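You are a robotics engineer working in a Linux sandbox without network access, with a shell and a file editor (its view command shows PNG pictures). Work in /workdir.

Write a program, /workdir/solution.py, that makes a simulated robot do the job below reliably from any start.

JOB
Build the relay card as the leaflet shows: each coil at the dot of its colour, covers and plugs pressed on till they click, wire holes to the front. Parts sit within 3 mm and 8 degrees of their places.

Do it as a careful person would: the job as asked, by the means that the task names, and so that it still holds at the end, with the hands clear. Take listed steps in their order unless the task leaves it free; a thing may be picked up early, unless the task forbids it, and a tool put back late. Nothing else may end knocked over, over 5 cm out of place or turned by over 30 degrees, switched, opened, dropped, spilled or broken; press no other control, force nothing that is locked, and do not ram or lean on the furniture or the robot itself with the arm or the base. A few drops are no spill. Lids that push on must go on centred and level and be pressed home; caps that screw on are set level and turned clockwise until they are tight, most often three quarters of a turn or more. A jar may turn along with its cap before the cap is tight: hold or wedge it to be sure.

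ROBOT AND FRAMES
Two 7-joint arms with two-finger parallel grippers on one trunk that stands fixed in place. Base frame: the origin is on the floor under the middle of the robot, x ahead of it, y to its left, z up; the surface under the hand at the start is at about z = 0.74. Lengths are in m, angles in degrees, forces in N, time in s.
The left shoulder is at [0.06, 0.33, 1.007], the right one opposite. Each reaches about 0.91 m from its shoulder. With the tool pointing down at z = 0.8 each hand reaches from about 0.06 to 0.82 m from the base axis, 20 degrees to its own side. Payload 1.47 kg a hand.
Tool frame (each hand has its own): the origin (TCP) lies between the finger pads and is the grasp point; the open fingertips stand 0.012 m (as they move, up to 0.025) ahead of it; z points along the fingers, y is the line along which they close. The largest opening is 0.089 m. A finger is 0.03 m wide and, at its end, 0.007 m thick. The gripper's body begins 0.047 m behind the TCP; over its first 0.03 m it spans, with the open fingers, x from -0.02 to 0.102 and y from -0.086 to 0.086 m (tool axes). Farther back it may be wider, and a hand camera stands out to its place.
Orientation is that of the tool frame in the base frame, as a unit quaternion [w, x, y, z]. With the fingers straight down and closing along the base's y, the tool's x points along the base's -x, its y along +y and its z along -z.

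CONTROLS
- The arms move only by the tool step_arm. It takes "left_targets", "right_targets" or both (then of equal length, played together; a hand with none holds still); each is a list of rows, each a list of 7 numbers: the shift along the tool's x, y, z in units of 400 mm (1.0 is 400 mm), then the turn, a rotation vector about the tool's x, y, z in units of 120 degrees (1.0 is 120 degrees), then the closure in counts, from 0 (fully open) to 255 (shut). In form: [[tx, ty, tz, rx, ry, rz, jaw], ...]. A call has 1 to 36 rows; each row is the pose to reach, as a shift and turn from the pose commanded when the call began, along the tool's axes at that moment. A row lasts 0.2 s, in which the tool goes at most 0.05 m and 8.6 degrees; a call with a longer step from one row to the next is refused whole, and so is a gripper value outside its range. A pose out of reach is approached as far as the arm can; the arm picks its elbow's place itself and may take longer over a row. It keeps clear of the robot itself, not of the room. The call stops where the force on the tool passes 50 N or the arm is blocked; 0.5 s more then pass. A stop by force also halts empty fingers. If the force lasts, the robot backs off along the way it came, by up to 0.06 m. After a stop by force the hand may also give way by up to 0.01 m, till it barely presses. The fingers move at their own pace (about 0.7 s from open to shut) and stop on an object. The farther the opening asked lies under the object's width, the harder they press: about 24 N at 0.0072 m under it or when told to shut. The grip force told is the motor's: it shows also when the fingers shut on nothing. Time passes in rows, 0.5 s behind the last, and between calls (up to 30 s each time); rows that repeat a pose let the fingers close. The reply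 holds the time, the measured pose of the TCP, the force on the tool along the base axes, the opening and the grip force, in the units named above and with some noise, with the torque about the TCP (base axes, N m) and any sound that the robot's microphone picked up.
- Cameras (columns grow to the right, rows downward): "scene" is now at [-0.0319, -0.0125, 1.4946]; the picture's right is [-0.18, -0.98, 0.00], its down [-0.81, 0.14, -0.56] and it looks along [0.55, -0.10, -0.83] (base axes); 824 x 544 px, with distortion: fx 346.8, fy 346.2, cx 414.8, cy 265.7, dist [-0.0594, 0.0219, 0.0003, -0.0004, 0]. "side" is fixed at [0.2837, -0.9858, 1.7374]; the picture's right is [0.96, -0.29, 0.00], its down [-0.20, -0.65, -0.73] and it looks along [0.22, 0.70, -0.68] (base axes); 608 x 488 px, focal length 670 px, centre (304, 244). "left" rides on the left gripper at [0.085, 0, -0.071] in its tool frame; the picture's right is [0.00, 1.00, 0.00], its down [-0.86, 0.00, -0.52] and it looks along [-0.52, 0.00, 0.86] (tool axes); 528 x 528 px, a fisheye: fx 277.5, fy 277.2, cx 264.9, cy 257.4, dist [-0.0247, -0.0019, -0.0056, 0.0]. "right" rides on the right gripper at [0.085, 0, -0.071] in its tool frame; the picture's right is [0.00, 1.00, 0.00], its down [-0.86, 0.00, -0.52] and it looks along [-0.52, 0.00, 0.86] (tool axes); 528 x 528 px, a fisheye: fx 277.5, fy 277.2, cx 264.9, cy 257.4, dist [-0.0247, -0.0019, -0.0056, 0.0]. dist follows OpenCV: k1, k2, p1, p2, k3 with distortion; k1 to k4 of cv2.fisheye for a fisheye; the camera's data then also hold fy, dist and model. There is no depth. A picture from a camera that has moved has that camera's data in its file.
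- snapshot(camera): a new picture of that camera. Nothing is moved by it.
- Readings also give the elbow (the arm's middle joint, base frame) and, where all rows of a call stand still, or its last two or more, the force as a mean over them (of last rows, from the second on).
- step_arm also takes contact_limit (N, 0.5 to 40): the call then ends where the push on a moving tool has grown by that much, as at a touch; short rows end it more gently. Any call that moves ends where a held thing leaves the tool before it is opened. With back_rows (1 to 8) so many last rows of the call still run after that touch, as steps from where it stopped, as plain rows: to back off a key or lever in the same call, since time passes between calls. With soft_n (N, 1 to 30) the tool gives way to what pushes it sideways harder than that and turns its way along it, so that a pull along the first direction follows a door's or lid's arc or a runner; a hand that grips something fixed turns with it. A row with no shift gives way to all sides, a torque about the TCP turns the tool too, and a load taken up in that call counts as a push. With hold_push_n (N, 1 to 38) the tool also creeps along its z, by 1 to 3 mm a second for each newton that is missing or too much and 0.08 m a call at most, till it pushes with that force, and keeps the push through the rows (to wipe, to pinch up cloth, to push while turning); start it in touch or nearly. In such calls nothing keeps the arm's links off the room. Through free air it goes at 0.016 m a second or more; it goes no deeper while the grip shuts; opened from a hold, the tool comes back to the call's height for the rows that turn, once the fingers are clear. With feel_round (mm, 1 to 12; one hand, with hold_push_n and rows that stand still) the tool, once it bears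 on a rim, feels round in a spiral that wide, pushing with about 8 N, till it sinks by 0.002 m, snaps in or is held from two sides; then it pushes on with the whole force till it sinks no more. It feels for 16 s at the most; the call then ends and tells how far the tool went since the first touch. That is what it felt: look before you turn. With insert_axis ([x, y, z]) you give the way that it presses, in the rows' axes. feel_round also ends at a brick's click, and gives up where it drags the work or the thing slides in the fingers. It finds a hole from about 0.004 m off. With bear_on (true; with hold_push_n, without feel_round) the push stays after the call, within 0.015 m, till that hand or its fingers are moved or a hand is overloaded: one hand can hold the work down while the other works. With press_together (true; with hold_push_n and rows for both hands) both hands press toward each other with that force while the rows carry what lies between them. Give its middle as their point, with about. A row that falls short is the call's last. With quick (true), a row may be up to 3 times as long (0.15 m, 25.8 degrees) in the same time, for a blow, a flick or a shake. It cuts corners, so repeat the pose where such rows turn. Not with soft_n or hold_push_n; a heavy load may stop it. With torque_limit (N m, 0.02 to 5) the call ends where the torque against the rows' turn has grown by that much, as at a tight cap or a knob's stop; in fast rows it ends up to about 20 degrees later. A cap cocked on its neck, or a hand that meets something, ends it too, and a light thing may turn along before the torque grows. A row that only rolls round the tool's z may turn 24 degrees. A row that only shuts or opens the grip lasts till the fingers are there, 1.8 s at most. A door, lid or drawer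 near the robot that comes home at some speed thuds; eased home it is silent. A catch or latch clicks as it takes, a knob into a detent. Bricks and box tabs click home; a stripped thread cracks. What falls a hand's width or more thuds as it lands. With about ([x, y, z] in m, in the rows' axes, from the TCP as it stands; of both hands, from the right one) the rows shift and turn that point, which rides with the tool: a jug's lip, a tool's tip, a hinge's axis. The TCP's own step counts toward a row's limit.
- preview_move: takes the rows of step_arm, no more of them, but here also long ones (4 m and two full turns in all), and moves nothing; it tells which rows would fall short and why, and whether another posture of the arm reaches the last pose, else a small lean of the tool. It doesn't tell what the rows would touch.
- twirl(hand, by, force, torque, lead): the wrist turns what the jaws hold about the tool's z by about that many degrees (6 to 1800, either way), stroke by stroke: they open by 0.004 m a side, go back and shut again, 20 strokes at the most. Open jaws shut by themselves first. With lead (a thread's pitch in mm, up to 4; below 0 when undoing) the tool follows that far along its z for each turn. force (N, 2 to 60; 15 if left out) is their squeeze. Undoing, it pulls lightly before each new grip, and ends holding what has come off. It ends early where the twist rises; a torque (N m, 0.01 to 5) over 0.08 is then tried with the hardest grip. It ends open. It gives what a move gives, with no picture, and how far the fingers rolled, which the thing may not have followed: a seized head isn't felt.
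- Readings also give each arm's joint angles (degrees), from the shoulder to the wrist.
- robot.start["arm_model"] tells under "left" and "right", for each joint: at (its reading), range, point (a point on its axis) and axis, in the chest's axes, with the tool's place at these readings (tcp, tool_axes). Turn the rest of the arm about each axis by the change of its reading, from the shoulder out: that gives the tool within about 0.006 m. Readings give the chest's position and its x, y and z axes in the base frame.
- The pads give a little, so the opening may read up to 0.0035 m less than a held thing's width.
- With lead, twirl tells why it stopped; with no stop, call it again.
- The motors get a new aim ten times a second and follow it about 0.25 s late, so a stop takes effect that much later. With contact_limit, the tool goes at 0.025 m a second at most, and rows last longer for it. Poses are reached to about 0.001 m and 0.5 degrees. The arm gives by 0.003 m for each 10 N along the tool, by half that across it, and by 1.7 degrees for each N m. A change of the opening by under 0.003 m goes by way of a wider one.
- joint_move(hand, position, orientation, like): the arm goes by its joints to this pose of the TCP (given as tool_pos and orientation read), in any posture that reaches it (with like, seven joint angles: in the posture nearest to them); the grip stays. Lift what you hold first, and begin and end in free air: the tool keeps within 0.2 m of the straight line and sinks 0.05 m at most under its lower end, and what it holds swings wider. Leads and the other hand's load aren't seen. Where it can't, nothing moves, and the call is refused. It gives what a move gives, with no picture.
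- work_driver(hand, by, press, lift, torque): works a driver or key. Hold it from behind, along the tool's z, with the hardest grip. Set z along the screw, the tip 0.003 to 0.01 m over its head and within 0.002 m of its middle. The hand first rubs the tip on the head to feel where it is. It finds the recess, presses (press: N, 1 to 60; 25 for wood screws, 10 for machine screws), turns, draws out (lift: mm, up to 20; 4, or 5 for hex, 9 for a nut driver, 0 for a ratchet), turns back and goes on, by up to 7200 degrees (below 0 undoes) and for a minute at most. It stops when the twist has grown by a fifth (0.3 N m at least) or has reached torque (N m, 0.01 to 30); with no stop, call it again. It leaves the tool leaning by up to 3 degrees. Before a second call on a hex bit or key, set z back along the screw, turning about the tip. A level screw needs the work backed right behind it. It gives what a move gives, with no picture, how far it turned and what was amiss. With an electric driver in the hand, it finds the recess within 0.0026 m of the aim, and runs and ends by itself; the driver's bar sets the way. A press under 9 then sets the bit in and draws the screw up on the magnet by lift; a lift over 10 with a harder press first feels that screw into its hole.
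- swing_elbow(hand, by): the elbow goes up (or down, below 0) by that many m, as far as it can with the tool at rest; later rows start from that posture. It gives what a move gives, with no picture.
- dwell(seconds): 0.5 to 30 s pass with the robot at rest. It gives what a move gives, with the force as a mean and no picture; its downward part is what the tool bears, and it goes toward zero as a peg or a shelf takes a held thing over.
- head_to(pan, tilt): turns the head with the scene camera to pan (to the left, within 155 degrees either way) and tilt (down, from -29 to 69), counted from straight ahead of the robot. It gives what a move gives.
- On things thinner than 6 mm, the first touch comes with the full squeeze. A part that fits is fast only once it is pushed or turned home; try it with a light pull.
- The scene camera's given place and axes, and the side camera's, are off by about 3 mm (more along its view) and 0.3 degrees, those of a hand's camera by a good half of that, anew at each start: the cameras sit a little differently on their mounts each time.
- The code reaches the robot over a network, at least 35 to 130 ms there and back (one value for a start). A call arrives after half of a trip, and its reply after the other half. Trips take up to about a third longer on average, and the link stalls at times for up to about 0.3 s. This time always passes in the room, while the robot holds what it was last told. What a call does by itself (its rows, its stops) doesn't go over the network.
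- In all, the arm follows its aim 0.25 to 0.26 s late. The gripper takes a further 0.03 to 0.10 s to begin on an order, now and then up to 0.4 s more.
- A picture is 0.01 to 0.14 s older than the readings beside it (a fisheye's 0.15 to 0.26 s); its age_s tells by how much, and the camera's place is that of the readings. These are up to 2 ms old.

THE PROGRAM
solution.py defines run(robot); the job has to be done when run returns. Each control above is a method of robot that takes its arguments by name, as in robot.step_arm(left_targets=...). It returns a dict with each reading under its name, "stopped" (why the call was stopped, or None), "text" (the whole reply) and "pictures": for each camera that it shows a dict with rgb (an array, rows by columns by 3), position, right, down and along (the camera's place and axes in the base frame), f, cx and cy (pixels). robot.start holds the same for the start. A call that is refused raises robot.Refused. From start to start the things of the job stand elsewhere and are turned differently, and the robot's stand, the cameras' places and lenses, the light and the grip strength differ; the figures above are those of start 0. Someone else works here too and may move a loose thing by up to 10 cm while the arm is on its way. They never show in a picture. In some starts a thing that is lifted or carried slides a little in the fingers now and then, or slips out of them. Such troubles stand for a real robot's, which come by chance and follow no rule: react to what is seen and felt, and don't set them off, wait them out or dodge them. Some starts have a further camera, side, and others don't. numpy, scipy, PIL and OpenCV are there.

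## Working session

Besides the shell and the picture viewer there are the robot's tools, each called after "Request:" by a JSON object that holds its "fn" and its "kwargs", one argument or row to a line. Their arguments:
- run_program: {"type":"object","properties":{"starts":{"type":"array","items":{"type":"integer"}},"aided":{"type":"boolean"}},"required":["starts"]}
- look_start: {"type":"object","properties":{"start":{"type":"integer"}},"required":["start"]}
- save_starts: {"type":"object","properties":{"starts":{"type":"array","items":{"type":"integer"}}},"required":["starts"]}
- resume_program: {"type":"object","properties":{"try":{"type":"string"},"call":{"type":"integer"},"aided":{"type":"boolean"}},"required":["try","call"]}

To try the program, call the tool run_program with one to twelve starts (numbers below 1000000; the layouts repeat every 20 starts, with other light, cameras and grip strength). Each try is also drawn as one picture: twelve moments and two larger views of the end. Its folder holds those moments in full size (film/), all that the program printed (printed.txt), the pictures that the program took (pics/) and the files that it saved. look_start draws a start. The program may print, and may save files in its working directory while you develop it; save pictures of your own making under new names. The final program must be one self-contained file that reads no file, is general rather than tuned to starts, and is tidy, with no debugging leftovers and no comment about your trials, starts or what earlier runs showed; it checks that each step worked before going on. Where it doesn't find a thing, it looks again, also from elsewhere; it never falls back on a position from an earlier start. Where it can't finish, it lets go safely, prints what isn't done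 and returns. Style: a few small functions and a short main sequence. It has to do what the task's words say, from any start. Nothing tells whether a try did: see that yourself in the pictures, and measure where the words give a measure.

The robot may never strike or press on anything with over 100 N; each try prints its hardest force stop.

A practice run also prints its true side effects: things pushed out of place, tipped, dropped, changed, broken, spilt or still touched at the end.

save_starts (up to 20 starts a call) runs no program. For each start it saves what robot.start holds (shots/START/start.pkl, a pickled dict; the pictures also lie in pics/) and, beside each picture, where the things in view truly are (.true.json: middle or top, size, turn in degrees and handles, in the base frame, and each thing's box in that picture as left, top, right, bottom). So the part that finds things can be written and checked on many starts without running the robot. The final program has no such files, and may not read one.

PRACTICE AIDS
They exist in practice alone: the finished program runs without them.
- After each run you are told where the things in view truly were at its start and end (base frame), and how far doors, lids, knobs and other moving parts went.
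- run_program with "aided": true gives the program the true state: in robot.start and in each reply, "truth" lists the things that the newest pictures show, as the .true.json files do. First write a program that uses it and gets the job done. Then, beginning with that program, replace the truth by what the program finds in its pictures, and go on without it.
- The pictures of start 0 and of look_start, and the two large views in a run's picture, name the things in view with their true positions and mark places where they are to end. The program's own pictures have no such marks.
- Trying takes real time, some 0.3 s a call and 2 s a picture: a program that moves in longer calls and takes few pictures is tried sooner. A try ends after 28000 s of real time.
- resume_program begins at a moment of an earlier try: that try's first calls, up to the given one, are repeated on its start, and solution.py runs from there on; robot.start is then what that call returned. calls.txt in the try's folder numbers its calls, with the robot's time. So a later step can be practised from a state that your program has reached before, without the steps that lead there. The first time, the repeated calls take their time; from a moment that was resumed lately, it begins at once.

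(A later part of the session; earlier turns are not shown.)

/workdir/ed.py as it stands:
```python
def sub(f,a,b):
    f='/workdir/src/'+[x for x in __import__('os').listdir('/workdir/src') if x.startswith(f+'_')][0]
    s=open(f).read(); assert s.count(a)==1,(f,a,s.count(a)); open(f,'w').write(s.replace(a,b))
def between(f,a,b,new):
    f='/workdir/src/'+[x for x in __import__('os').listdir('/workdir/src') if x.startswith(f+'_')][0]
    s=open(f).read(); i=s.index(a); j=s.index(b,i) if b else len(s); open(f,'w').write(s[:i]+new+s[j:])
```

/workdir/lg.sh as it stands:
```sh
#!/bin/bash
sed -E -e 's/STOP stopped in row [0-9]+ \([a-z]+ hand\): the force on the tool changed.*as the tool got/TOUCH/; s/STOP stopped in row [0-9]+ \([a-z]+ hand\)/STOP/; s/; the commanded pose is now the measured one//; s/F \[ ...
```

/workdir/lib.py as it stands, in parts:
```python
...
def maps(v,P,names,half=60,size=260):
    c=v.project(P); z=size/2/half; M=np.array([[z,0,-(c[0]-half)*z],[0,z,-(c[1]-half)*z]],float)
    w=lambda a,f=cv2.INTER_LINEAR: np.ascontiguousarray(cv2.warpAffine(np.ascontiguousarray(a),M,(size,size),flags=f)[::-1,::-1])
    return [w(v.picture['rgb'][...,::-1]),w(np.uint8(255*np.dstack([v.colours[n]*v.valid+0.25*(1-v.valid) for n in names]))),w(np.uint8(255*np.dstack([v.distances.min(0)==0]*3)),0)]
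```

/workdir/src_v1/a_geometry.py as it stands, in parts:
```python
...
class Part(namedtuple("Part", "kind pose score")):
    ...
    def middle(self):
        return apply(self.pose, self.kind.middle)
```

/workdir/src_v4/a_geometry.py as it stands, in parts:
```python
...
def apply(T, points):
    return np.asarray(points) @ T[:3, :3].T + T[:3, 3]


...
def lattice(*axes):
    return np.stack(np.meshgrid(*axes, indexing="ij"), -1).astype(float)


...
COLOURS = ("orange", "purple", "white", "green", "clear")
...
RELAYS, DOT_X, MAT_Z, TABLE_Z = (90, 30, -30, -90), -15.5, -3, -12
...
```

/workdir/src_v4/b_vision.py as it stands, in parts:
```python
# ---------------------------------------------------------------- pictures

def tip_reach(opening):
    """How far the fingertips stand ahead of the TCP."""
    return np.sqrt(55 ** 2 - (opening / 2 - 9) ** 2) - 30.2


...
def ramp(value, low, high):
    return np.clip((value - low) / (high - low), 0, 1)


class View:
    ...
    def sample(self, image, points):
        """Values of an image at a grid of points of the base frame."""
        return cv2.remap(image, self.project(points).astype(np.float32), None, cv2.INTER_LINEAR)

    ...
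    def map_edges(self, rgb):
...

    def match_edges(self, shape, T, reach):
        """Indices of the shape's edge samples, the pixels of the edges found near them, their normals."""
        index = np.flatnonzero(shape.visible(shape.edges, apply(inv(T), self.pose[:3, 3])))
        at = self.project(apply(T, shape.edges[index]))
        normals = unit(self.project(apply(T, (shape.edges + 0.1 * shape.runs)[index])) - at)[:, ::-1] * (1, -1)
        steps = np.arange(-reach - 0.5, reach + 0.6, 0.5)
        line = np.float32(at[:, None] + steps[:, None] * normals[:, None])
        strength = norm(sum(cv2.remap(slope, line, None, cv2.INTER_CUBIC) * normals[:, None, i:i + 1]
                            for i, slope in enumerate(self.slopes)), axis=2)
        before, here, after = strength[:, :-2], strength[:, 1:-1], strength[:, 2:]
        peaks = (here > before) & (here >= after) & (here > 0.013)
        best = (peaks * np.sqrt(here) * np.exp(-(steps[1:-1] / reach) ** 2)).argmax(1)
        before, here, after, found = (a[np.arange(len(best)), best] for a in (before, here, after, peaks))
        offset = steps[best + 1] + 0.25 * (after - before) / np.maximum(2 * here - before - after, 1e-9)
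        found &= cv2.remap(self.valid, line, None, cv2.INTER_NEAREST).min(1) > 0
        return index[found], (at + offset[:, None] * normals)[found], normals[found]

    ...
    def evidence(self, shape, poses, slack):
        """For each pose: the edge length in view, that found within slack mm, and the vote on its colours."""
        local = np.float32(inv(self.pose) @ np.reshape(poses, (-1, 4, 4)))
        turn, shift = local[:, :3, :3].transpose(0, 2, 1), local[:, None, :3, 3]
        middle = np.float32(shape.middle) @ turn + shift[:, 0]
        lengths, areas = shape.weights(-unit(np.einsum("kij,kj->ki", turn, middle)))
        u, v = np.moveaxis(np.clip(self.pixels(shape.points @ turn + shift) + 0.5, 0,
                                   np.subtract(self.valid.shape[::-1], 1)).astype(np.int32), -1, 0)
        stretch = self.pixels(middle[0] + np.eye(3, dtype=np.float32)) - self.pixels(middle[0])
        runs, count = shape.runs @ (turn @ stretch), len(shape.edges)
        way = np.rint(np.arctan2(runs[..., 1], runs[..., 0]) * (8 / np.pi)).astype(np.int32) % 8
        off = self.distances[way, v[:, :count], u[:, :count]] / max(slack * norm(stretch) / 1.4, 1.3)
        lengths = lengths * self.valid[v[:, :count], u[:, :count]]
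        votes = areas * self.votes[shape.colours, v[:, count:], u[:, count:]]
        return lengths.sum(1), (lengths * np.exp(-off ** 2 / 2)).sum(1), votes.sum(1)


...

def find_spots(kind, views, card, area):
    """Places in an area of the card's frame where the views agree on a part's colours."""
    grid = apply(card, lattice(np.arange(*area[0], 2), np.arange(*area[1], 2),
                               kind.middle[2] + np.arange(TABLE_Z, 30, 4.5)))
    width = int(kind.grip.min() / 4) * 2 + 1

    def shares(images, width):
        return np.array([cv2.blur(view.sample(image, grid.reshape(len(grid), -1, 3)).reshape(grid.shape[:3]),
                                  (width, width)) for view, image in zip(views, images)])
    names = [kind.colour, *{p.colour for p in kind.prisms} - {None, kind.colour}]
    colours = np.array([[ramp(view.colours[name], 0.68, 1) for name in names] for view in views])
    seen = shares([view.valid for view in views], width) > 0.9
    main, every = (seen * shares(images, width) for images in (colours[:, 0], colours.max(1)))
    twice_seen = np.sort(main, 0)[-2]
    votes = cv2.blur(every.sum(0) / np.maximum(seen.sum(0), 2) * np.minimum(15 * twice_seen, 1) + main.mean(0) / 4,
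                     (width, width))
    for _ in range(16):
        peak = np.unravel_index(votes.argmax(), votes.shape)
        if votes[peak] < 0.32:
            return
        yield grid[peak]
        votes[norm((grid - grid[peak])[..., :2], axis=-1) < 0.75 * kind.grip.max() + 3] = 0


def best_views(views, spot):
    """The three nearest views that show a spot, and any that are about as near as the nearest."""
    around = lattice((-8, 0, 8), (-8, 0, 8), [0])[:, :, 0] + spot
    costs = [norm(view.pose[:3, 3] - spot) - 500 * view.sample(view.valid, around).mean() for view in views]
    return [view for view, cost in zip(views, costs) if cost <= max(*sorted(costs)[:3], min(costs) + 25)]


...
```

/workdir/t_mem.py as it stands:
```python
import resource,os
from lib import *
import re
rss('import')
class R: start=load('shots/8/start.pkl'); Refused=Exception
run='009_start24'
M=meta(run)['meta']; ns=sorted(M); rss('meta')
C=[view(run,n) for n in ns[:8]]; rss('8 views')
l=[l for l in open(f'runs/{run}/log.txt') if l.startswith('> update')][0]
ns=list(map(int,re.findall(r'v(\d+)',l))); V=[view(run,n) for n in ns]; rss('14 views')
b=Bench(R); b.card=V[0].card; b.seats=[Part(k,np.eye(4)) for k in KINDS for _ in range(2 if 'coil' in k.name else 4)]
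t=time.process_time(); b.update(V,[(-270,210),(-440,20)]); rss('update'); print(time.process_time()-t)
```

View /workdir/runs/011_start65/film.png

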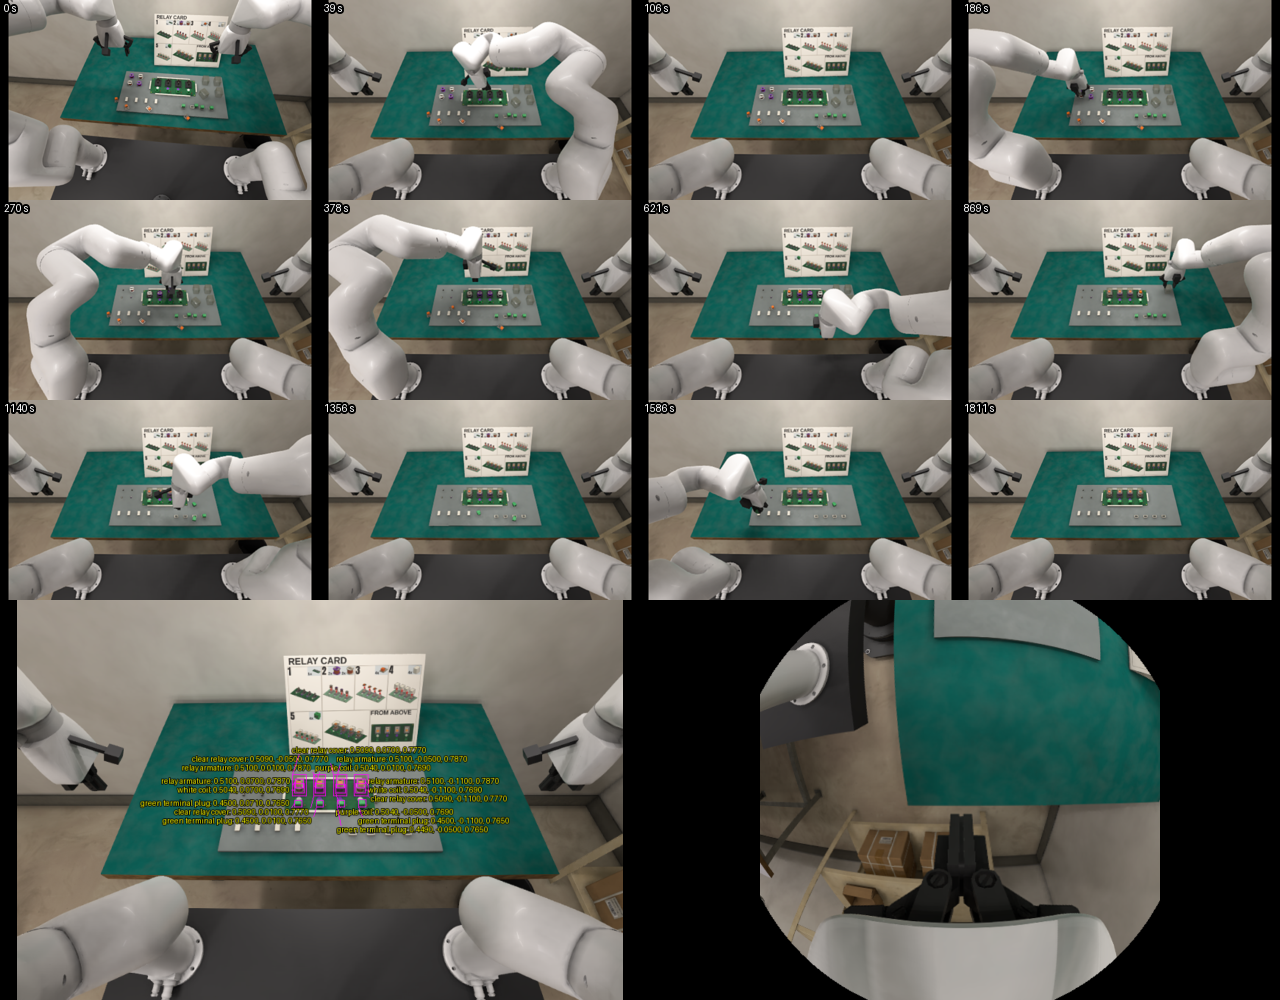

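```bash
cd /workdir && ./lg.sh 011_start69 | awk '/^== 82/,/^== 105/' | tail -16 | cut -c1-260; echo; ./lg.sh 011_start65 | awk '/^== 298/,/^== 321/' | tail -14 | cut -c1-260; echo;  ./lg.sh 011_start65 | awk '/^== 663/,/^== 747/' | grep -v " j " | cut -c1-260 | head -70
```

```text
 96 186s l s (-19.9 256.2 53.5|-116.4 -0.2 0) w26.0 g21 {'cont': 12} 
> pick -> (-0.6 0 -35.1|0.0 0.2 0) cpu0.4
 97 187s l s (-18.7 255.7 93.2|-116.4 -0.2 0) w26.0 g21 
 98 192s l j (14.4 90.1 92.6|-0.1 -0.2 -0.1) w26.0 g22 J[27, 17, 4, 117, -2, 46, -149] d4 
 99 194s l s (14.9 89.7 81.0|-0.1 -0.2 -0.1) w26.0 g21 
 100 196s l s (13.9 91.0 63.1|-0.1 -0.2 -0.1) w26.0 g21 {'cont': 4} TOUCH
> sink over 20.0
 101 204s l s (13.2 89.8 42.7|0.4 -0.8 -0.2) F [-0.2 -1.9 4.5] w26.0 g22 {'hold': 6, 'feel': 3} STOP: it sank and bears again, or is held from two sides the left tool went since the first touch: [-0.0006, 0.0, -0.0002]
> insert -> home cpu0.1
 102 205s l s (13.2 89.9 42.6|0.4 -0.8 -0.2) w37.8 g0 
 103 206s l s (13.3 88.6 68.2|0.4 -0.8 -0.2) w37.8 g0 
 104 208s l s (13.0 88.5 89.9|0.4 -0.8 -0.2) w37.8 g0 
 105 snap left
> shows [v105] white coil (12.8 90.9 9.1|1.5 0 0.0) 0.61 0.63 True
> fill -> None cpu5.3
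== 105 fill purple coil(14.0 30.0 8.0|0.0 0 0.0)1.00

 316 556s l s (9.6 90.5 65.4|0.2 0.1 0) w13.8 g22 {'cont': 4} TOUCH
> sink over 8.1
 317 565s l s (11.5 91.6 57.5|0.6 0.2 -0.3) F [0.6 1.1 5.2] w13.8 g22 {'hold': 6, 'feel': 3} STOP: it sank and bears again, or is held from two sides the left tool went since the first touch: [0.0014, 0.0013, 0.0]
> insert -> home cpu0.1
 318 566s l s (11.4 91.6 57.4|0.6 0.2 -0.3) w20.0 g0 
 319 567s l s (11.6 91.7 82.6|0.6 0.2 -0.5) F [-0.2 0.6 1.2] w20.0 g0 
 320 568s l s (11.5 91.8 104.4|0.6 0.2 -0.5) w20.0 g0 
 321 snap left
> shows [v321] armature (14.9 91.0 28.6|0.4 0 0) 1.02 0.31 True
> shows [v321] purple coil (13.2 30.6 8.6|0.7 0 0.0) 1.05 0.75 True
> shows [v321] purple coil (13.0 -28.7 9.1|-0.8 0 0) 1.01 0.71 True
> shows [v321] white coil (14.3 -90.8 6.9|-0.5 0 0) 0.87 0.41 True
> fill -> None cpu4.2
== 321 fill armature(14.3 30.0 28.5|0.0 0 0.0)1.00

== 663 fill plug(-39.5 30.0 1.0|0.0 0 0.0)1.00
> plan_move -> [plug(-130.3 -210.0 -3.2|0 0 0.0)0.97 right G[0.0 (0 0 35.9|0.0 0 0) w17.7 o30] (-39.5 30.0 1.0|0.0 0 0.0) True] cpu0.0
 665 1186s r s (-94.8 -252.1 80.8|-134.9 0.1 0.1) w0.2 g19 
 666 snap right
 668 1189s r s (-172.6 -174.9 80.5|-134.9 0.1 0.1) w0.2 g18 
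 669 snap right
> update [v666 v669] [plug(-130.7 -159.1 8.1|162.4 -81.2 -177.3)1.12 plug(-129.9 -209.8 -2.7|-180.0 0 0)1.07] n 16 cpu8.3
> plan_move -> [plug(-129.9 -209.8 -2.7|-180.0 0 0)1.07 right G[0.0 (0 0 35.9|0.0 0 0) w17.7 o30] (-39.5 30.0 1.0|0.0 0 0.0) True] cpu0.0
 671 1200s r s (-129.9 -209.6 80.1|179.7 -0.1 -0.2) w30.2 g0 
 672 snap right
> shows [v672] plug (-129.9 -209.8 -2.9|179.9 0 0) 0.80 0.38 True
 673 1202s r s (-129.7 -209.7 58.0|179.8 -0.1 -0.2) w30.2 g0 {'cont': 4} 
 674 1205s r s (-129.4 -209.6 33.0|179.8 -0.1 -0.2) w30.2 g0 {'cont': 4} 
 675 snap right
> shows [v675] plug (-130.0 -209.9 -3.0|179.8 0 0) 0.64 0.42 True
 676 1207s r s (-129.4 -209.6 33.0|179.8 -0.1 -0.2) w17.8 g22 
 677 1208s r s (-129.8 -209.9 52.9|179.8 -0.1 -0.2) w17.8 g22 {'cont': 12} 
> pick -> (0.5 0 -35.9|0 0.1 0) cpu0.4
 678 1209s r s (-129.8 -209.8 93.7|179.7 -0.1 -0.2) w17.8 g22 
 680 1215s r s (-40.5 30.3 63.2|0.2 -0.1 0) w17.8 g22 
 681 1217s r s (-40.3 29.9 43.8|0.2 -0.1 0) F [-0.5 0.7 1.5] w17.8 g22 {'cont': 4} TOUCH
> sink over 6.8
 682 1222s r s (-38.4 24.5 43.7|0.0 -0.7 0.1) F [-2. -0.5 7.7] w17.8 g22 {'hold': 18, 'feel': 3} the right tool went since the first touch: [0.0018, -0.0057, 0.0]
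 683 1223s r s (-38.6 24.5 43.9|0.0 -0.6 0.1) F [-0.6 -0.6 2. ] w17.8 g22 {'cont': 4} TOUCH
> sink over 6.9
 684 1240s r s (-38.8 27.8 43.6|-0.1 -0.7 0.1) F [-0.2 -0.6 7.9] w17.8 g22 {'hold': 18, 'feel': 6} the right tool went since the first touch: [-0.0007, 0.003, 0.0001]
> insert -> missed cpu0.1
 685 1242s r s (-39.1 27.1 53.2|0.0 -0.7 0.1) w17.8 g22 {'cont': 12} 
 686 1242s r s (-38.8 26.7 84.7|0.0 -0.7 0.1) w17.8 g22 
 688 1245s r s (-136.0 9.5 47.8|-0.1 -1.5 -0.1) w17.8 g22 
 689 1247s r s (-134.8 10.0 32.7|-0.1 -1.5 -0.1) w17.8 g22 {'cont': 4} TOUCH
> sink over 3.7
> set_down -> None cpu0.1
 690 1248s r s (-134.8 10.0 32.6|-0.1 -1.5 -0.1) w30.2 g0 
 691 1249s r s (-136.2 9.8 57.4|-0.1 -1.5 -0.1) w30.2 g0 
 692 1250s r s (-135.9 10.2 79.8|-0.1 -1.5 -0.1) w30.2 g0 
> plan_move -> [plug(-134.6 10.0 -2.9|0 -1.5 0)1.00 left G[0.0 (0 0 35.9|0.0 0 0) w17.7 o30] (-39.5 30.0 1.0|0.0 0 0.0) True] cpu0.0
 694 1254s r s (-140.4 -458.8 247.7|-90.2 0 0.2) w0.1 g17 
 696 1258s l s (-99.7 52.2 80.9|134.9 0 0.0) w0.1 g17 
 697 snap left
 699 1261s l s (-177.8 -25.2 80.7|134.9 0 0.0) w0.1 g18 
 700 snap left
> update [v697 v700] [plug(-131.3 9.8 4.7|178.3 -90.0 0)1.08] n 16 cpu3.7
 702 1268s l s (-177.5 45.5 80.9|-135.3 0.3 0) w0.1 g18 
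 703 snap left
 705 1271s l s (-99.9 -32.3 80.9|-135.3 0.3 0) w0.1 g17 
 706 snap left
> update [v697 v700 v703 v706] [plug(-131.2 9.3 4.9|179.9 -90.0 0)1.11] n 16 cpu8.8
> plan_move -> [plug(-131.2 9.3 4.9|179.9 -90.0 0)1.11 left G[30.9 (28.4 0 30.4|180.0 -45.0 0) w17.7 o30] (-135.4 10.0 -2.9|180.0 -1.5 0) False] cpu0.9
 707 1282s l s (-99.9 -32.4 85.3|-135.3 0.3 0) F [-0.5 0. 1.2] w0.1 g17 
 710 1289s l s (-83.5 9.5 73.2|0.1 45.0 0.1) w30.2 g0 
 711 snap left
> shows [v711] plug (-131.3 9.4 4.8|179.8 -90.0 0) 0.94 0.38 True
 712 1292s l s (-83.7 9.7 50.8|0.1 45.0 0.1) w30.2 g0 {'cont': 4} 
 713 1294s l s (-100.9 9.0 33.2|0.1 45.0 0.1) w30.2 g0 {'cont': 4} 
 714 snap left
> shows [v714] plug (-131.2 9.5 4.8|179.6 -90.0 0) 0.94 0.36 True
 715 1296s l s (-100.8 9.0 33.4|0.1 45.0 0.1) w18.0 g21 
 716 1298s l s (-101.5 9.5 53.4|0.1 45.0 0.1) F [-0.1 1.1 -0.7] w18.0 g22 {'cont': 12} 
> pick -> (-1.3 0 -41.7|180.0 -45.0 0) cpu0.5
 717 1299s l s (-101.1 9.0 98.3|0.1 45.0 0.1) w18.0 g22 
 719 1302s l s (-113.9 124.4 152.3|81.7 21.3 0.1) w0.0 g18 
 720 1304s l s (-113.9 124.4 152.3|81.7 21.3 0.1) w29.8 g0 
 721 1305s l s (-112.4 133.4 175.7|81.7 21.3 0) F [ 1. -0.2 -1.6] w29.8 g0 
 722 1306s l s (-112.4 133.4 198.1|81.7 21.3 0.1) w29.8 g0 
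PRINT Setback: stopped (left hand): the held thing left the tool.
 723 snap left
 725 1309s l s (5.3 -15.2 124.1|90.1 -0.1 -0.1) w0.2 g18 
 726 snap left
 728 1312s l s (-165.0 -15.0 123.9|89.9 0.2 0) w0.2 g18 
```

```bash
cd /workdir && for r in "011_start61 464" "011_start65 747" "011_start69 638" "011_start64 603"; do set -- $r; echo "### $1"; ./lg.sh $1 | awk "/^== $2 /,0" | grep -E "^== |^> (update|plan_move|set_down|insert|pick)|sink over" | cut -c1-230; done
```

```text
### 011_start61
== 464 fill plug(-39.5 -90.0 1.0|0 0 0.0)1.00
> plan_move -> [plug(-142.1 -192.1 4.4|-79.4 -90.0 0)0.83 right G[10.8 (24.5 0 9.5|180.0 75.0 180.0) w17.7 o30] (-118.9 10.0 4.4|0 -90.0 0) False] cpu2.3
> update [v467 v470] [plug(-141.4 -192.2 4.2|-78.5 -90.0 0)1.07] n 16 cpu3.9
> update [v467 v470 v473 v476] [plug(-141.3 -192.0 4.3|-78.4 -90.0 0)1.00] n 16 cpu8.8
> plan_move -> [plug(-141.3 -192.0 4.3|-78.4 -90.0 0)1.00 right G[10.8 (24.5 0 9.5|180.0 75.0 180.0) w17.7 o30] (-118.9 10.0 4.4|0 -90.0 0) False] cpu2.3
> pick -> (15.5 0 -21.2|-180.0 -75.0 180.0) cpu0.5
> sink over 3.9
> set_down -> None cpu0.1
> plan_move -> [plug(-118.9 10.0 4.4|0 -90.0 0)1.00 left G[28.9 (24.9 0 33.9|0.0 45.0 0) w17.7 o30] (-134.6 10.0 -2.9|0 -1.5 0) False] cpu1.5
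> update [v498 v501] [plug(-119.5 10.4 3.1|0.2 -90.0 0)1.07] n 16 cpu3.2
> update [v498 v501 v504 v507] [plug(-119.5 10.0 3.7|0.1 -90.0 0)1.09] n 16 cpu11.8
> plan_move -> [plug(-119.5 10.0 3.7|0.1 -90.0 0)1.09 left G[28.9 (24.9 0 33.9|0.0 45.0 0) w17.7 o30] (-134.6 10.0 -2.9|0 -1.5 0) False] cpu1.6
> pick -> (6.4 0 -42.0|0.0 -45.1 0) cpu0.6
> sink over 4.4
> set_down -> None cpu0.1
> plan_move -> [plug(-134.6 10.0 -2.9|0 -1.5 0)1.00 left G[0.0 (0 0 35.9|0.0 0 0) w17.7 o30] (-39.5 -90.0 1.0|0 0 0.0) True] cpu0.0
> update [v529 v532] [plug(-135.7 10.3 -4.3|-2.8 0 0)0.98] n 16 cpu3.3
> plan_move -> [plug(-135.7 10.3 -4.3|-2.8 0 0)0.98 left G[0.0 (0 0 35.9|0.0 0 0) w17.7 o30] (-39.5 -90.0 1.0|0 0 0.0) True] cpu0.0
> pick -> (-0.3 0 -36.0|0.0 -0.1 0) cpu0.4
> sink over 3.7
> insert -> home cpu0.1
### 011_start65
== 747 fill plug(-39.5 30.0 1.0|0.0 0 0.0)1.00
> plan_move -> [plug(-130.7 -159.1 8.1|162.4 -81.2 -177.3)1.12 right G[27.4 (26.2 0 31.2|0.0 60.0 0) w17.7 o30] (-135.4 10.0 -2.9|180.0 -1.5 0) False] cpu1.6
> update [v752 v755] [plug(-131.2 -159.0 8.1|167.7 -80.8 177.9)1.05] n 16 cpu3.6
> update [v752 v755 v758 v761] [plug(-131.3 -158.9 7.8|166.3 -81.2 179.0)1.04] n 16 cpu5.8
> plan_move -> [plug(-131.3 -158.9 7.8|166.3 -81.2 179.0)1.04 right G[27.4 (26.2 0 31.2|0.0 60.0 0) w17.7 o30] (-135.4 10.0 -2.9|180.0 -1.5 0) False] cpu0.7
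> pick -> (13.8 0 -38.6|0.0 -59.4 0) cpu0.3
> sink over 3.7
> set_down -> None cpu0.1
> plan_move -> [plug(-135.4 10.0 -2.9|180.0 -1.5 0)1.00 left G[2.0 (5.0 0 35.9|0.0 0 0) w17.7 o30] (-39.5 30.0 1.0|0.0 0 0.0) True] cpu0.1
> update [v784 v787] [plug(-136.1 9.4 -2.9|-177.4 0 0.0)1.16 plug(-119.4 31.0 4.6|-158.8 -90.0 0)1.12] n 16 cpu4.4
> plan_move -> [plug(-136.1 9.4 -2.9|-177.4 0 0.0)1.16 left G[2.0 (5.0 0 35.9|0.0 0 0) w17.7 o30] (-39.5 30.0 1.0|0.0 0 0.0) True] cpu0.1
> pick -> (-5.0 0 -35.9|0.0 -0.1 0) cpu0.3
> sink over 5.3
> insert -> home cpu0.0
== 804 fill plug(-39.5 -30.0 1.0|0.0 0 0.0)1.00
> plan_move -> [plug(-119.4 31.0 4.6|-158.8 -90.0 0)1.12 left G[4.3 (22.2 0 16.1|0.0 90.0 0) w17.7 o30] (-118.9 10.0 4.4|0.0 -90.0 0) False] cpu4.4
> update [v807 v810] [plug(-119.4 30.9 4.7|-158.8 -90.0 0)1.10] n 16 cpu3.5
> update [v807 v810 v813 v816] [plug(-119.5 31.0 4.8|-159.0 -90.0 0)1.09] n 16 cpu11.5
> plan_move -> [plug(-119.5 31.0 4.8|-159.0 -90.0 0)1.09 left G[4.3 (22.2 0 16.1|0.0 90.0 0) w17.7 o30] (-118.9 10.0 4.4|0.0 -90.0 0) False] cpu2.8
> pick -> (15.8 0 -22.7|180.0 -89.9 -180.0) cpu0.5
> sink over 4.5
> set_down -> None cpu0.0
> plan_move -> [plug(-118.9 10.0 4.4|0.0 -90.0 0)1.00 left G[6.3 (19.8 0 30.3|180.0 -30.0 0) w17.7 o30] (-134.7 10.3 -2.9|45.0 -1.5 0) False] cpu1.3
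> update [v836 v839] [plug(-121.4 9.8 4.4|0.9 -90.0 0)1.15] n 16 cpu5.2
> update [v836 v839 v842 v845] [plug(-121.1 10.0 4.8|1.3 -90.0 0)1.11] n 16 cpu6.8
> plan_move -> [plug(-121.1 10.0 4.8|1.3 -90.0 0)1.11 left G[6.3 (19.8 0 30.3|180.0 -30.0 0) w17.7 o30] (-134.7 10.3 -2.9|45.0 -1.5 0) False] cpu1.2
> pick -> (2.3 0 -35.8|-180.0 -29.9 0) cpu0.5
> sink over 5.1
> set_down -> None cpu0.1
> plan_move -> [plug(-134.7 10.3 -2.9|45.0 -1.5 0)1.00 left G[0.0 (0 0 35.9|0.0 0 0) w17.7 o30] (-39.5 -30.0 1.0|0.0 0 0.0) True] cpu0.0
> update [v867 v870] [plug(-134.9 9.9 -3.6|45.5 0 0)1.02] n 16 cpu3.6
> plan_move -> [plug(-134.9 9.9 -3.6|45.5 0 0)1.02 left G[0.0 (0 0 35.9|0.0 0 0) w17.7 o30] (-39.5 -30.0 1.0|0.0 0 0.0) True] cpu0.0
> pick -> (-0.2 0 -35.9|0 0 0) cpu0.3
> sink over 5.2
> insert -> home cpu0.1
== 887 fill plug(-39.5 -90.0 1.0|0.0 0 0.0)1.00
> plan_move -> [plug(-40.5 -161.1 4.4|27.1 -90.0 0)1.05 right G[4.4 (22.2 0 16.1|180.0 -90.0 0) w17.7 o30] (-118.9 10.0 4.4|0.0 -90.0 0) False] cpu2.5
> update [v892 v895] [plug(-40.8 -160.7 4.3|28.0 -90.0 0)1.04] n 16 cpu3.4
> update [v892 v895 v898 v901] [plug(-40.6 -160.9 4.5|27.1 -90.0 0)1.04] n 16 cpu10.6
> plan_move -> [plug(-40.6 -160.9 4.5|27.1 -90.0 0)1.04 right G[4.4 (22.2 0 16.1|180.0 -90.0 0) w17.7 o30] (-118.9 10.0 4.4|0.0 -90.0 0) False] cpu1.9
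> pick -> (-15.9 0 -22.5|-180.0 -90.0 0) cpu0.5
> sink over 4.1
> set_down -> None cpu0.0
> plan_move -> [plug(-118.9 10.0 4.4|0.0 -90.0 0)1.00 left G[6.3 (19.8 0 30.3|180.0 -30.0 0) w17.7 o30] (-134.7 10.3 -2.9|45.0 -1.5 0) False] cpu1.0
> update [v923 v926] [plug(-119.0 9.2 4.6|-1.1 -90.0 0)1.19] n 16 cpu4.5
> update [v923 v926 v929 v932] [plug(-118.9 9.5 4.9|-0.4 -90.0 0)1.17] n 16 cpu6.1
> plan_move -> [plug(-118.9 9.5 4.9|-0.4 -90.0 0)1.17 left G[6.3 (19.8 0 30.3|180.0 -30.0 0) w17.7 o30] (-134.7 10.3 -2.9|45.0 -1.5 0) False] cpu1.1
> pick -> (2.3 0 -35.7|-180.0 -30.3 0) cpu0.4
> sink over 4.3
> set_down -> None cpu0.1
> plan_move -> [plug(-134.7 10.3 -2.9|45.0 -1.5 0)1.00 left G[0.0 (0 0 35.9|0.0 0 0) w17.7 o30] (-39.5 -90.0 1.0|0.0 0 0.0) True] cpu0.0
> update [v955 v958] [plug(-137.4 8.4 -3.7|45.3 0 0)1.02] n 16 cpu5.3
> plan_move -> [plug(-137.4 8.4 -3.7|45.3 0 0)1.02 left G[0.0 (0 0 35.9|0.0 0 0) w17.7 o30] (-39.5 -90.0 1.0|0.0 0 0.0) True] cpu0.0
> pick -> (0.4 0 -35.1|0.0 0.1 0) cpu0.4
> sink over 6.6
> insert -> home cpu0.1
### 011_start69
== 638 fill plug(-39.5 -90.0 1.0|0.0 0 0.0)1.00
> plan_move -> [plug(-146.3 -200.0 4.6|17.2 -90.0 0)1.16 right G[4.4 (22.2 0 16.1|180.0 -90.0 0) w17.7 o30] (-118.9 10.0 4.4|0.0 -90.0 0) False] cpu1.2
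> update [v641 v644] [plug(-146.1 -200.3 4.5|16.4 -90.0 0)1.14] n 16 cpu4.7
> update [v641 v644 v647 v650] [plug(-146.1 -200.3 4.7|16.6 -90.0 0)1.11] n 16 cpu13.2
> plan_move -> [plug(-146.1 -200.3 4.7|16.6 -90.0 0)1.11 right G[4.4 (22.2 0 16.1|180.0 -90.0 0) w17.7 o30] (-118.9 10.0 4.4|0.0 -90.0 0) False] cpu1.3
> pick -> (-16.8 0 -21.5|180.0 -89.9 0) cpu0.5
> sink over 3.2
> set_down -> None cpu0.1
> plan_move -> [plug(-118.9 10.0 4.4|0.0 -90.0 0)1.00 left G[6.3 (19.8 0 30.3|180.0 -30.0 0) w17.7 o30] (-134.7 10.3 -2.9|45.0 -1.5 0) False] cpu1.4
> update [v672 v675] [plug(-117.9 11.6 4.4|-0.2 -90.0 0)1.07] n 16 cpu3.3
> update [v672 v675 v678 v681] [plug(-118.1 11.6 4.3|0.1 -90.0 0)1.10] n 16 cpu6.3
> plan_move -> [plug(-118.1 11.6 4.3|0.1 -90.0 0)1.10 left G[6.3 (19.8 0 30.3|180.0 -30.0 0) w17.7 o30] (-134.7 10.3 -2.9|45.0 -1.5 0) False] cpu0.8
> pick -> (1.2 0 -36.7|180.0 -29.9 0) cpu0.5
> sink over 4.8
> set_down -> None cpu0.1
> plan_move -> [plug(-134.7 10.3 -2.9|45.0 -1.5 0)1.00 left G[0.0 (0 0 35.9|0.0 0 0) w17.7 o30] (-39.5 -90.0 1.0|0.0 0 0.0) True] cpu0.0
> update [v704 v707] [plug(-135.0 12.2 -3.4|44.9 0 0)1.24] n 16 cpu4.3
> plan_move -> [plug(-135.0 12.2 -3.4|44.9 0 0)1.24 left G[0.0 (0 0 35.9|0.0 0 0) w17.7 o30] (-39.5 -90.0 1.0|0.0 0 0.0) True] cpu0.0
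> pick -> (0.6 0 -36.1|0 -0.1 0) cpu0.4
> sink over 6.4
> insert -> home cpu0.1
### 011_start64
== 603 fill plug(-39.5 -90.0 1.0|0.0 0 0.0)1.00
> plan_move -> [plug(-107.6 -180.8 4.7|-159.8 -90.0 0)1.01 right G[27.4 (26.2 0 31.2|0.0 60.0 0) w17.7 o30] (-135.4 10.0 -2.9|180.0 -1.5 0) False] cpu0.4
> update [v606 v609] [plug(-107.7 -180.8 4.2|-160.0 -90.0 0)1.03] n 16 cpu2.6
> update [v606 v609 v612 v615] [plug(-107.7 -181.3 4.7|-158.9 -90.0 0)1.03] n 16 cpu9.5
> plan_move -> [plug(-107.7 -181.3 4.7|-158.9 -90.0 0)1.03 right G[29.4 (28.7 0 26.9|0.0 60.0 0) w17.7 o30] (-135.4 10.0 -2.9|180.0 -1.5 0) False] cpu0.4
> pick -> (8.4 0 -38.7|0 -60.1 0) cpu0.4
> sink over 3.1
> set_down -> None cpu0.1
> plan_move -> [plug(-135.4 10.0 -2.9|180.0 -1.5 0)1.00 left G[0.0 (0 0 35.9|0.0 0 0) w17.7 o30] (-39.5 -90.0 1.0|0.0 0 0.0) True] cpu0.0
> update [v638 v641] [plug(-133.4 8.4 -3.7|-178.8 0 0)0.97] n 16 cpu4.6
> plan_move -> [plug(-133.4 8.4 -3.7|-178.8 0 0)0.97 left G[0.0 (0 0 35.9|0.0 0 0) w17.7 o30] (-39.5 -90.0 1.0|0.0 0 0.0) True] cpu0.0
> pick -> (-0.4 0 -36.1|0.0 0 0) cpu0.4
> sink over 5.8
> insert -> home cpu0.1
```

```bash
cd /workdir && cat lib.py; sed -n '/def grey/,/def map_edges/p' src/b_vision.py; grep -n "colours\[" src/*.py; grep -n "slopes" src/b_vision.py; cat ed.py
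```

```text
import glob,pickle,time
for f in sorted(glob.glob('/workdir/src/[a-y]_*.py')): exec(compile(open(f).read(),f,'exec'))
np.set_printoptions(suppress=True,precision=2,linewidth=200)
def load(f): return pickle.load(open(f,'rb'))
def oldview(f,card=None,c=np.zeros(9)):
    d=load(f); T=np.eye(4); T[:3,:3]=d['R']; T[:3,3]=d['p']*1000
    v=View(d['pic'],card,c,T if d['pic']['model']=='fisheye' else None,d['w']*1000); v.truth=d['truth']; v.h=d['h']; return v
def draw(v,shape,T,half=45,size=300,c=None):
    c=v.project(apply(T,shape.middle)) if c is None else c; z=size/2/half
    M=np.array([[z,0,-(c[0]-half)*z],[0,z,-(c[1]-half)*z]],float)
    im=cv2.warpAffine(np.ascontiguousarray(v.picture['rgb'][...,::-1]),M,(size,size),flags=cv2.INTER_CUBIC)
    ok=shape.visible(shape.edges,apply(inv(T),v.pose[:3,3]))
    for u in v.project(apply(T,shape.edges[ok])):
        val=v.valid[int(np.clip(u[1],0,v.valid.shape[0]-1)),int(np.clip(u[0],0,v.valid.shape[1]-1))]; u=(u-c+half)*z
        cv2.circle(im,(int(u[0]*8),int(u[1]*8)),7,(0,0,255) if val else (255,128,0),-1,cv2.LINE_AA,3)
    return np.ascontiguousarray(im[::-1,::-1])
def label(im,t): cv2.putText(im,t,(2,12),0,0.42,(0,0,0),3); cv2.putText(im,t,(2,12),0,0.42,(0,255,255),1); return im
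def grid(ims,n):
    ims=list(ims)
    while len(ims)%n: ims.append(np.zeros_like(ims[0]))
    return np.vstack([np.hstack(ims[i:i+n]) for i in range(0,len(ims),n)])
def compare(p,truth):
    lo=np.min([q.low for q in p.kind.prisms],0); hi=np.max([q.high for q in p.kind.prisms],0); c=apply(p.pose,(lo+hi)/2)
    T=[t for t in truth if t['name'].endswith(p.kind.name)]
    if not T: return None
    t=min(T,key=lambda t:norm(np.array(t['centre'])*1000-c)); e=c-np.array(t['centre'])*1000
    if norm(e)>10: return None
    yaw=np.degrees(np.arctan2(-p.pose[1,1],-p.pose[0,1])); m=180 if p.kind.two_way else 360
    return t,e,(yaw-t['yaw']+m/2)%m-m/2,np.degrees(np.arccos(np.clip(p.pose[2,2],-1,1)))-t['tilt']
KIND={k.name:k for k in KINDS}
@functools.cache
def meta(run): return load(f'runs/{run}/meta.pkl')
def view(run,n):
    m=meta(run)['meta'][n]; import json
    for f in sorted(glob.glob(f'runs/{run}/pics/*_{m["h"]}.json'),key=lambda f:abs(int(f.split('/')[-1].split('_')[0])-n-1)):
        if np.allclose(json.load(open(f))['position'],m['pic']['position'],atol=1e-6): break
    pic=dict(m['pic'],rgb=np.ascontiguousarray(cv2.imread(f[:-4]+'png')[...,::-1]))
    v=View(pic,m['card'],m['correction'],m['tool'],m['opening']); v.m=m; v.tool=m['tool']; v.card=m['card']; v.n=n; return v
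def eul(T): return np.r_[T[:3,3],Rotation.from_matrix(T[:3,:3]).as_euler('ZYX',degrees=True)].round(1)
def maps(v,P,names,half=60,size=260):
    c=v.project(P); z=size/2/half; M=np.array([[z,0,-(c[0]-half)*z],[0,z,-(c[1]-half)*z]],float)
    w=lambda a,f=cv2.INTER_LINEAR: np.ascontiguousarray(cv2.warpAffine(np.ascontiguousarray(a),M,(size,size),flags=f)[::-1,::-1])
    return [w(v.picture['rgb'][...,::-1]),w(np.uint8(255*np.dstack([v.colours[n]*v.valid+0.25*(1-v.valid) for n in names]))),w(np.uint8(255*np.dstack([v.distances.min(0)==0]*3)),0)]
    def grey(self, rgb, card):
        """The commonest bluish tint where the mat lies, or else the colour of the picture's greyest parts."""
        if card is not None:
            mat = apply(card, lattice(range(-170, 100, 10), range(-290, 300, 10), [MAT_Z])[:, :, 0])
            seen = self.sample(self.valid, mat) > 0.99
            seen[10:25, 15:44] = False
            if seen.sum() > 30:
                samples = self.sample(cv2.blur(rgb, (3, 3)), mat)[seen] + 1
                tints = np.log(samples[:, 2] / samples[:, 1])
                alike = abs(tints - tints[tints >= np.percentile(tints, 40), None]) < 0.012
                return np.median(samples[alike[alike.sum(1).argmax()]], 0) - 1
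        spread = np.ptp(rgb, axis=2) / (rgb.max(2) + 1)
        return np.median(rgb[(spread < 0.3) & (rgb.max(2) > 60) & (rgb.max(2) < 250)], 0)

    def map_colours(self, rgb):
        r, g, b = np.moveaxis(np.log(cv2.GaussianBlur(rgb, (0, 0), 0.6) + 0.06), -1, 0)
        red, blue, warm, vivid = r - g, b - g, r - b, np.exp(g) - np.exp(np.maximum(r, b))
        around = cv2.morphologyEx(np.maximum(g, 0), cv2.MORPH_OPEN, np.ones((71, 71)))
        self.colours = dict(
            orange=ramp(warm, 0.35, 0.6) * ramp(red, -0.05, 0.05),
            purple=ramp(np.minimum(red, blue), 0.07, 0.2),
            white=ramp(g - around, 0.05, 0.15) * ramp(np.hypot(red, blue), 0.3, 0.2),
            green=ramp(-np.maximum(red, blue), 0.13, 0.24) * (0.68 + 0.32 * ramp(vivid, 0.24, 0.36)),
            clear=ramp(abs(warm), 0.025, 0.055) * ramp(abs(warm + 0.17), 0.47, 0.39)
            * ramp(abs(blue + 0.1), 0.14, 0.09) * ramp(abs(g + 0.3), 0.7, 0.55))
        self.votes = (np.array([self.colours[name] for name in COLOURS]) - 0.5) * self.valid

    def map_edges(self, rgb):
src/b_vision.py:100:        self.votes = (np.array([self.colours[name] for name in COLOURS]) - 0.5) * self.valid
src/b_vision.py:273:    colours = np.array([[ramp(view.colours[name], 0.68, 1) for name in names] for view in views])
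src/b_vision.py:275:    main, every = (seen * shares(images, width) for images in (colours[:, 0], colours.max(1)))
src/b_vision.py:316:    green = np.uint8(view.sample(view.colours["green"] * view.valid, grid) > 0.5)
src/b_vision.py:331:    white = np.uint8(view.sample(view.colours["white"], apply(card, grid)) > 0.5)
src/d_bench.py:176:        purple = max(view.sample(view.colours["purple"] * view.valid, dot).mean() for view in views)
104:        self.slopes = [cv2.Scharr(mixed, -1, *order) / 32 for order in ((1, 0), (0, 1))]
105:        du, dv = self.slopes
122:                            for i, slope in enumerate(self.slopes)), axis=2)
201:        slopes, prior, change = (misses[1:] - misses[0]) / 0.01, 1 / np.square(freedom), np.zeros(6)
203:            weighted = slopes / (1 + ((misses[0] + change @ slopes) * 3 / reach) ** 2)
204:            change = -np.linalg.solve(weighted @ slopes.T + np.diag(prior), weighted @ misses[0] + prior * step)
def sub(f,a,b):
    f='/workdir/src/'+[x for x in __import__('os').listdir('/workdir/src') if x.startswith(f+'_')][0]
    s=open(f).read(); assert s.count(a)==1,(f,a,s.count(a)); open(f,'w').write(s.replace(a,b))
def between(f,a,b,new):
    f='/workdir/src/'+[x for x in __import__('os').listdir('/workdir/src') if x.startswith(f+'_')][0]
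    s=open(f).read(); i=s.index(a); j=s.index(b,i) if b else len(s); open(f,'w').write(s[:i]+new+s[j:])
```

```bash
cd /workdir && cat > e1.py <<'E'
from ed import *
sub('b','''        self.colours = dict(
''','''        maps = dict(
''')
sub('b','''        self.votes = (np.array([self.colours[name] for name in COLOURS]) - 0.5) * self.valid
''','''        self.colours = np.float16([maps[name] for name in COLOURS])

    def colour(self, name):
        return self.colours[COLOURS.index(name)] * self.valid
''')
between('b','    def map_edges(self, rgb):','    def match_edges','''    def map_edges(self, rgb):
        """Keeps the picture's slopes, and the distances to the nearest edge in each of eight directions."""
        mixed = rgb @ np.float32([(0.33, 0.5, 1.2), (0.34, -1, 0), (0.33, 0.5, -1.2)])
        du, dv = (cv2.Scharr(mixed, -1, *order, scale=100) for order in ((1, 0), (0, 1)))
        self.slopes = [np.int16(np.clip(slope, -30000, 30000)) for slope in (du, dv)]
        angle = np.arctan2(2 * (du * dv).sum(2), (du * du - dv * dv).sum(2)) / 2
        strength = np.minimum(np.sqrt((du * du + dv * dv).sum(2)), 30000)
        edges = cv2.Canny(np.int16(strength * np.cos(angle)), np.int16(strength * np.sin(angle)), 47, 79,
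                          L2gradient=True) > 0
        self.distances = np.array([cv2.convertScaleAbs(cv2.distanceTransform(
            np.uint8(~(edges & (abs(np.sin(angle - i * np.pi / 8)) > 0.92))), cv2.DIST_L2, 3) / DISTANCE_UNIT)
            for i in range(8)])

''')
sub('b','(here > 0.013)','(here > 41)')
sub('b','''        off = self.distances[way, v[:, :count], u[:, :count]] / max(slack * norm(stretch) / 1.4, 1.3)
        lengths = lengths * self.valid[v[:, :count], u[:, :count]]
        votes = areas * self.votes[shape.colours, v[:, count:], u[:, count:]]
''','''        on_edges, on_faces = (v[:, :count], u[:, :count]), (v[:, count:], u[:, count:])
        off = self.distances[way, *on_edges] * np.float32(DISTANCE_UNIT / max(slack * norm(stretch) / 1.4, 1.3))
        lengths = lengths * self.valid[on_edges]
        votes = areas * self.valid[on_faces] * (self.colours[shape.colours, *on_faces] - 0.5)
''')
sub('b','''# ---------------------------------------------------------------- pictures

''','''# ---------------------------------------------------------------- pictures

DISTANCE_UNIT = 0.19  # pixels per count in the maps of distances


''')
between('b','''    width = int(kind.grip.min() / 4) * 2 + 1
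''','''    for _ in range(16):''','''    window = [int(kind.grip.min() / 4) * 2 + 1] * 2
    names = {p.colour for p in kind.prisms if p.colour}
    images = [ramp(np.dstack([view.valid, view.colour(kind.colour), np.max([*map(view.colour, names)], 0)]), 0.68, 1)
              for view in views]

    def votes_in(level):
        valid, main, every = np.moveaxis([cv2.blur(view.sample(image, level), window)
                                          for view, image in zip(views, images)], -1, 0)
        seen = valid > 0.9
        main, every = seen * main, (seen * every).sum(0) / np.maximum(seen.sum(0), 2)
        twice_seen = np.sort(main, 0)[-2]
        return cv2.blur(every * np.minimum(15 * twice_seen, 1) + main.mean(0) / 4, window)

    votes = np.dstack([votes_in(level) for level in np.moveaxis(grid, 2, 0)])
''')
sub('b','view.colours["green"] * view.valid','view.colour("green")')
sub('b','view.colours["white"]','view.colour("white")')
sub('d','view.colours["purple"] * view.valid','view.colour("purple")')
E
python e1.py && python t_mem.py 2>&1 | tee mem1.txt
```

```text
libs peak 89 anon 42608 kB
import peak 101 anon 47392 kB
meta peak 101 anon 48104 kB
views 8 peak 208 anon 152100 kB
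spots 38 4.1 peak 348 anon 267076 kB
parts 28.2 peak 348 anon 267092 kB
   cover [ -29.9 -260.    -2.8    0.6    0.    -0. ] 1.185
   cover [ -47.3 -172.8   -2.9   34.1    0.     0. ] 1.166
   cover [  49.9 -189.8   -2.9   -0.    -0.    -0. ] 1.129
   cover [  49.4 -260.2   -2.  -179.8   -0.     0. ] 1.103
   armature [-192.5  -85.7   -6.7   50.1   -9.8  -13. ] 1.061
   plug [-123.  -128.3   -3.     0.8    0.     0. ] 1.031
   plug [-130.1  -60.    -2.8    0.3    0.    -0. ] 0.943
   plug [-129.8 -159.9   -2.7    1.9   -0.     0. ] 0.918
   plug [-129.9 -209.7   -2.3   -0.2   -0.    -0. ] 0.863
views 8 peak 348 anon 267096 kB
spots 46 4.5 peak 429 anon 381812 kB
parts 45.6 peak 429 anon 381820 kB
   armature [-151.5  248.3   -2.8 -152.8    0.    -0. ] 1.113
   armature [-105.5  317.3  -11.7 -164.2   -0.    -0. ] 1.084
   armature [-159.4  119.9   -3.3   49.6   -0.     0. ] 1.053
   white coil [ -0.2 255.3  -2.5  -0.5   0.    0. ] 1.046
   white coil [ 54.8 200.1  -2.5  -0.4  -0.    0. ] 1.038
   purple coil [  54.9  255.3   -2.8 -177.8    0.    -0. ] 0.974
   purple coil [ -0.1 200.3  -2.7   0.2   0.    0. ] 0.963
views 2 peak 429 anon 381820 kB
spots 6 0.3 peak 429 anon 201420 kB
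parts 2.0 peak 429 anon 201420 kB
   purple coil [ 54.7 255.1  -2.8   1.1   0.    0. ] 1.157
   white coil [ -0.3 255.3  -2.9   0.9   0.    0. ] 1.074
   purple coil [ -0.3 200.2  -3.1   0.6   0.    0. ] 1.051
views 2 peak 429 anon 201420 kB
spots 4 0.3 peak 429 anon 201420 kB
parts 2.1 peak 429 anon 201420 kB
   purple coil [ 54.8 255.3  -3.    0.3  -0.    0. ] 1.171
   purple coil [ -0.5 200.4  -3.4   2.6  -0.   -0. ] 0.964
```

```bash
cd /workdir && cat > e2.py <<'E'
from ed import *
sub('b','''        self.slopes = [np.int16(np.clip(slope, -30000, 30000)) for slope in (du, dv)]
''','''        self.slopes = np.int16(du), np.int16(dv)
''')
sub('b','np.minimum(np.sqrt((du * du + dv * dv).sum(2)), 30000)','np.sqrt((du * du + dv * dv).sum(2))')
between('b','def find_spots','def best_views','''def find_spots(kind, views, card, area):
    """Places in an area of the card's frame where the views agree on a part's colours."""
    plane = apply(card, lattice(np.arange(*area[0], 2), np.arange(*area[1], 2), [kind.middle[2]])[:, :, 0])
    lifts = lattice([0], [0], np.arange(TABLE_Z, 30, 4.5))[0, 0]
    window = [int(kind.grip.min() / 4) * 2 + 1] * 2
    names = {p.colour for p in kind.prisms if p.colour}
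    images = [ramp(np.dstack([view.valid, view.colour(kind.colour), np.max([*map(view.colour, names)], 0)]), 0.68, 1)
              for view in views]

    def votes_at(grid):
        valid, main, every = np.moveaxis([cv2.blur(view.sample(image, grid), window)
                                          for view, image in zip(views, images)], -1, 0)
        seen = valid > 0.9
        main, every = seen * main, (seen * every).sum(0) / np.maximum(seen.sum(0), 2)
        twice_seen = np.sort(main, 0)[-2]
        return cv2.blur(every * np.minimum(15 * twice_seen, 1) + main.mean(0) / 4, window)

    votes = np.array([votes_at(plane + lift) for lift in lifts])
    for _ in range(16):
        level, row, column = np.unravel_index(votes.argmax(), votes.shape)
        if votes[level, row, column] < 0.32:
            return
        yield plane[row, column] + lifts[level]
        votes[:, norm(plane - plane[row, column], axis=-1) < 0.75 * kind.grip.max() + 3] = 0


''')
E
python e2.py && python t_mem.py 2>&1 | tee mem1.txt
```

```text
libs peak 89 anon 42600 kB
import peak 101 anon 47424 kB
meta peak 101 anon 48144 kB
views 8 peak 205 anon 149152 kB
spots 38 3.0 peak 235 anon 155824 kB
parts 28.3 peak 235 anon 155840 kB
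   cover [ -29.9 -260.    -2.8    0.6    0.    -0. ] 1.185
   cover [ -47.3 -172.8   -2.9   34.1    0.     0. ] 1.166
   cover [  49.9 -189.8   -2.9   -0.    -0.    -0. ] 1.129
   cover [  49.4 -260.2   -2.  -179.8   -0.     0. ] 1.103
   armature [-192.5  -85.7   -6.7   50.1   -9.8  -13. ] 1.061
   plug [-123.  -128.3   -3.     0.8    0.     0. ] 1.031
   plug [-130.1  -60.    -2.8    0.3    0.    -0. ] 0.943
   plug [-129.8 -159.9   -2.7    1.9   -0.     0. ] 0.918
   plug [-129.9 -209.7   -2.3   -0.2   -0.    -0. ] 0.863
views 8 peak 235 anon 154632 kB
spots 46 3.0 peak 236 anon 156940 kB
parts 33.0 peak 236 anon 162156 kB
   armature [-151.5  248.3   -2.8 -152.8    0.    -0. ] 1.113
   armature [-105.5  317.3  -11.7 -164.2   -0.    -0. ] 1.084
   armature [-159.4  119.9   -3.3   49.6   -0.     0. ] 1.053
   white coil [ -0.2 255.3  -2.5  -0.5   0.    0. ] 1.046
   white coil [ 54.8 200.1  -2.5  -0.4  -0.    0. ] 1.038
   purple coil [  54.9  255.3   -2.8 -177.8    0.    -0. ] 0.974
   purple coil [ -0.1 200.3  -2.7   0.2   0.    0. ] 0.963
views 2 peak 236 anon 123728 kB
spots 6 0.3 peak 236 anon 123728 kB
parts 2.0 peak 236 anon 123728 kB
   purple coil [ 54.7 255.1  -2.8   1.1   0.    0. ] 1.157
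   white coil [ -0.3 255.3  -2.9   0.9   0.    0. ] 1.074
   purple coil [ -0.3 200.2  -3.1   0.6   0.    0. ] 1.051
views 2 peak 236 anon 123728 kB
spots 4 0.3 peak 236 anon 123728 kB
parts 2.1 peak 236 anon 123728 kB
   purple coil [ 54.8 255.3  -3.    0.3  -0.    0. ] 1.171
   purple coil [ -0.5 200.4  -3.4   2.6  -0.   -0. ] 0.964
```

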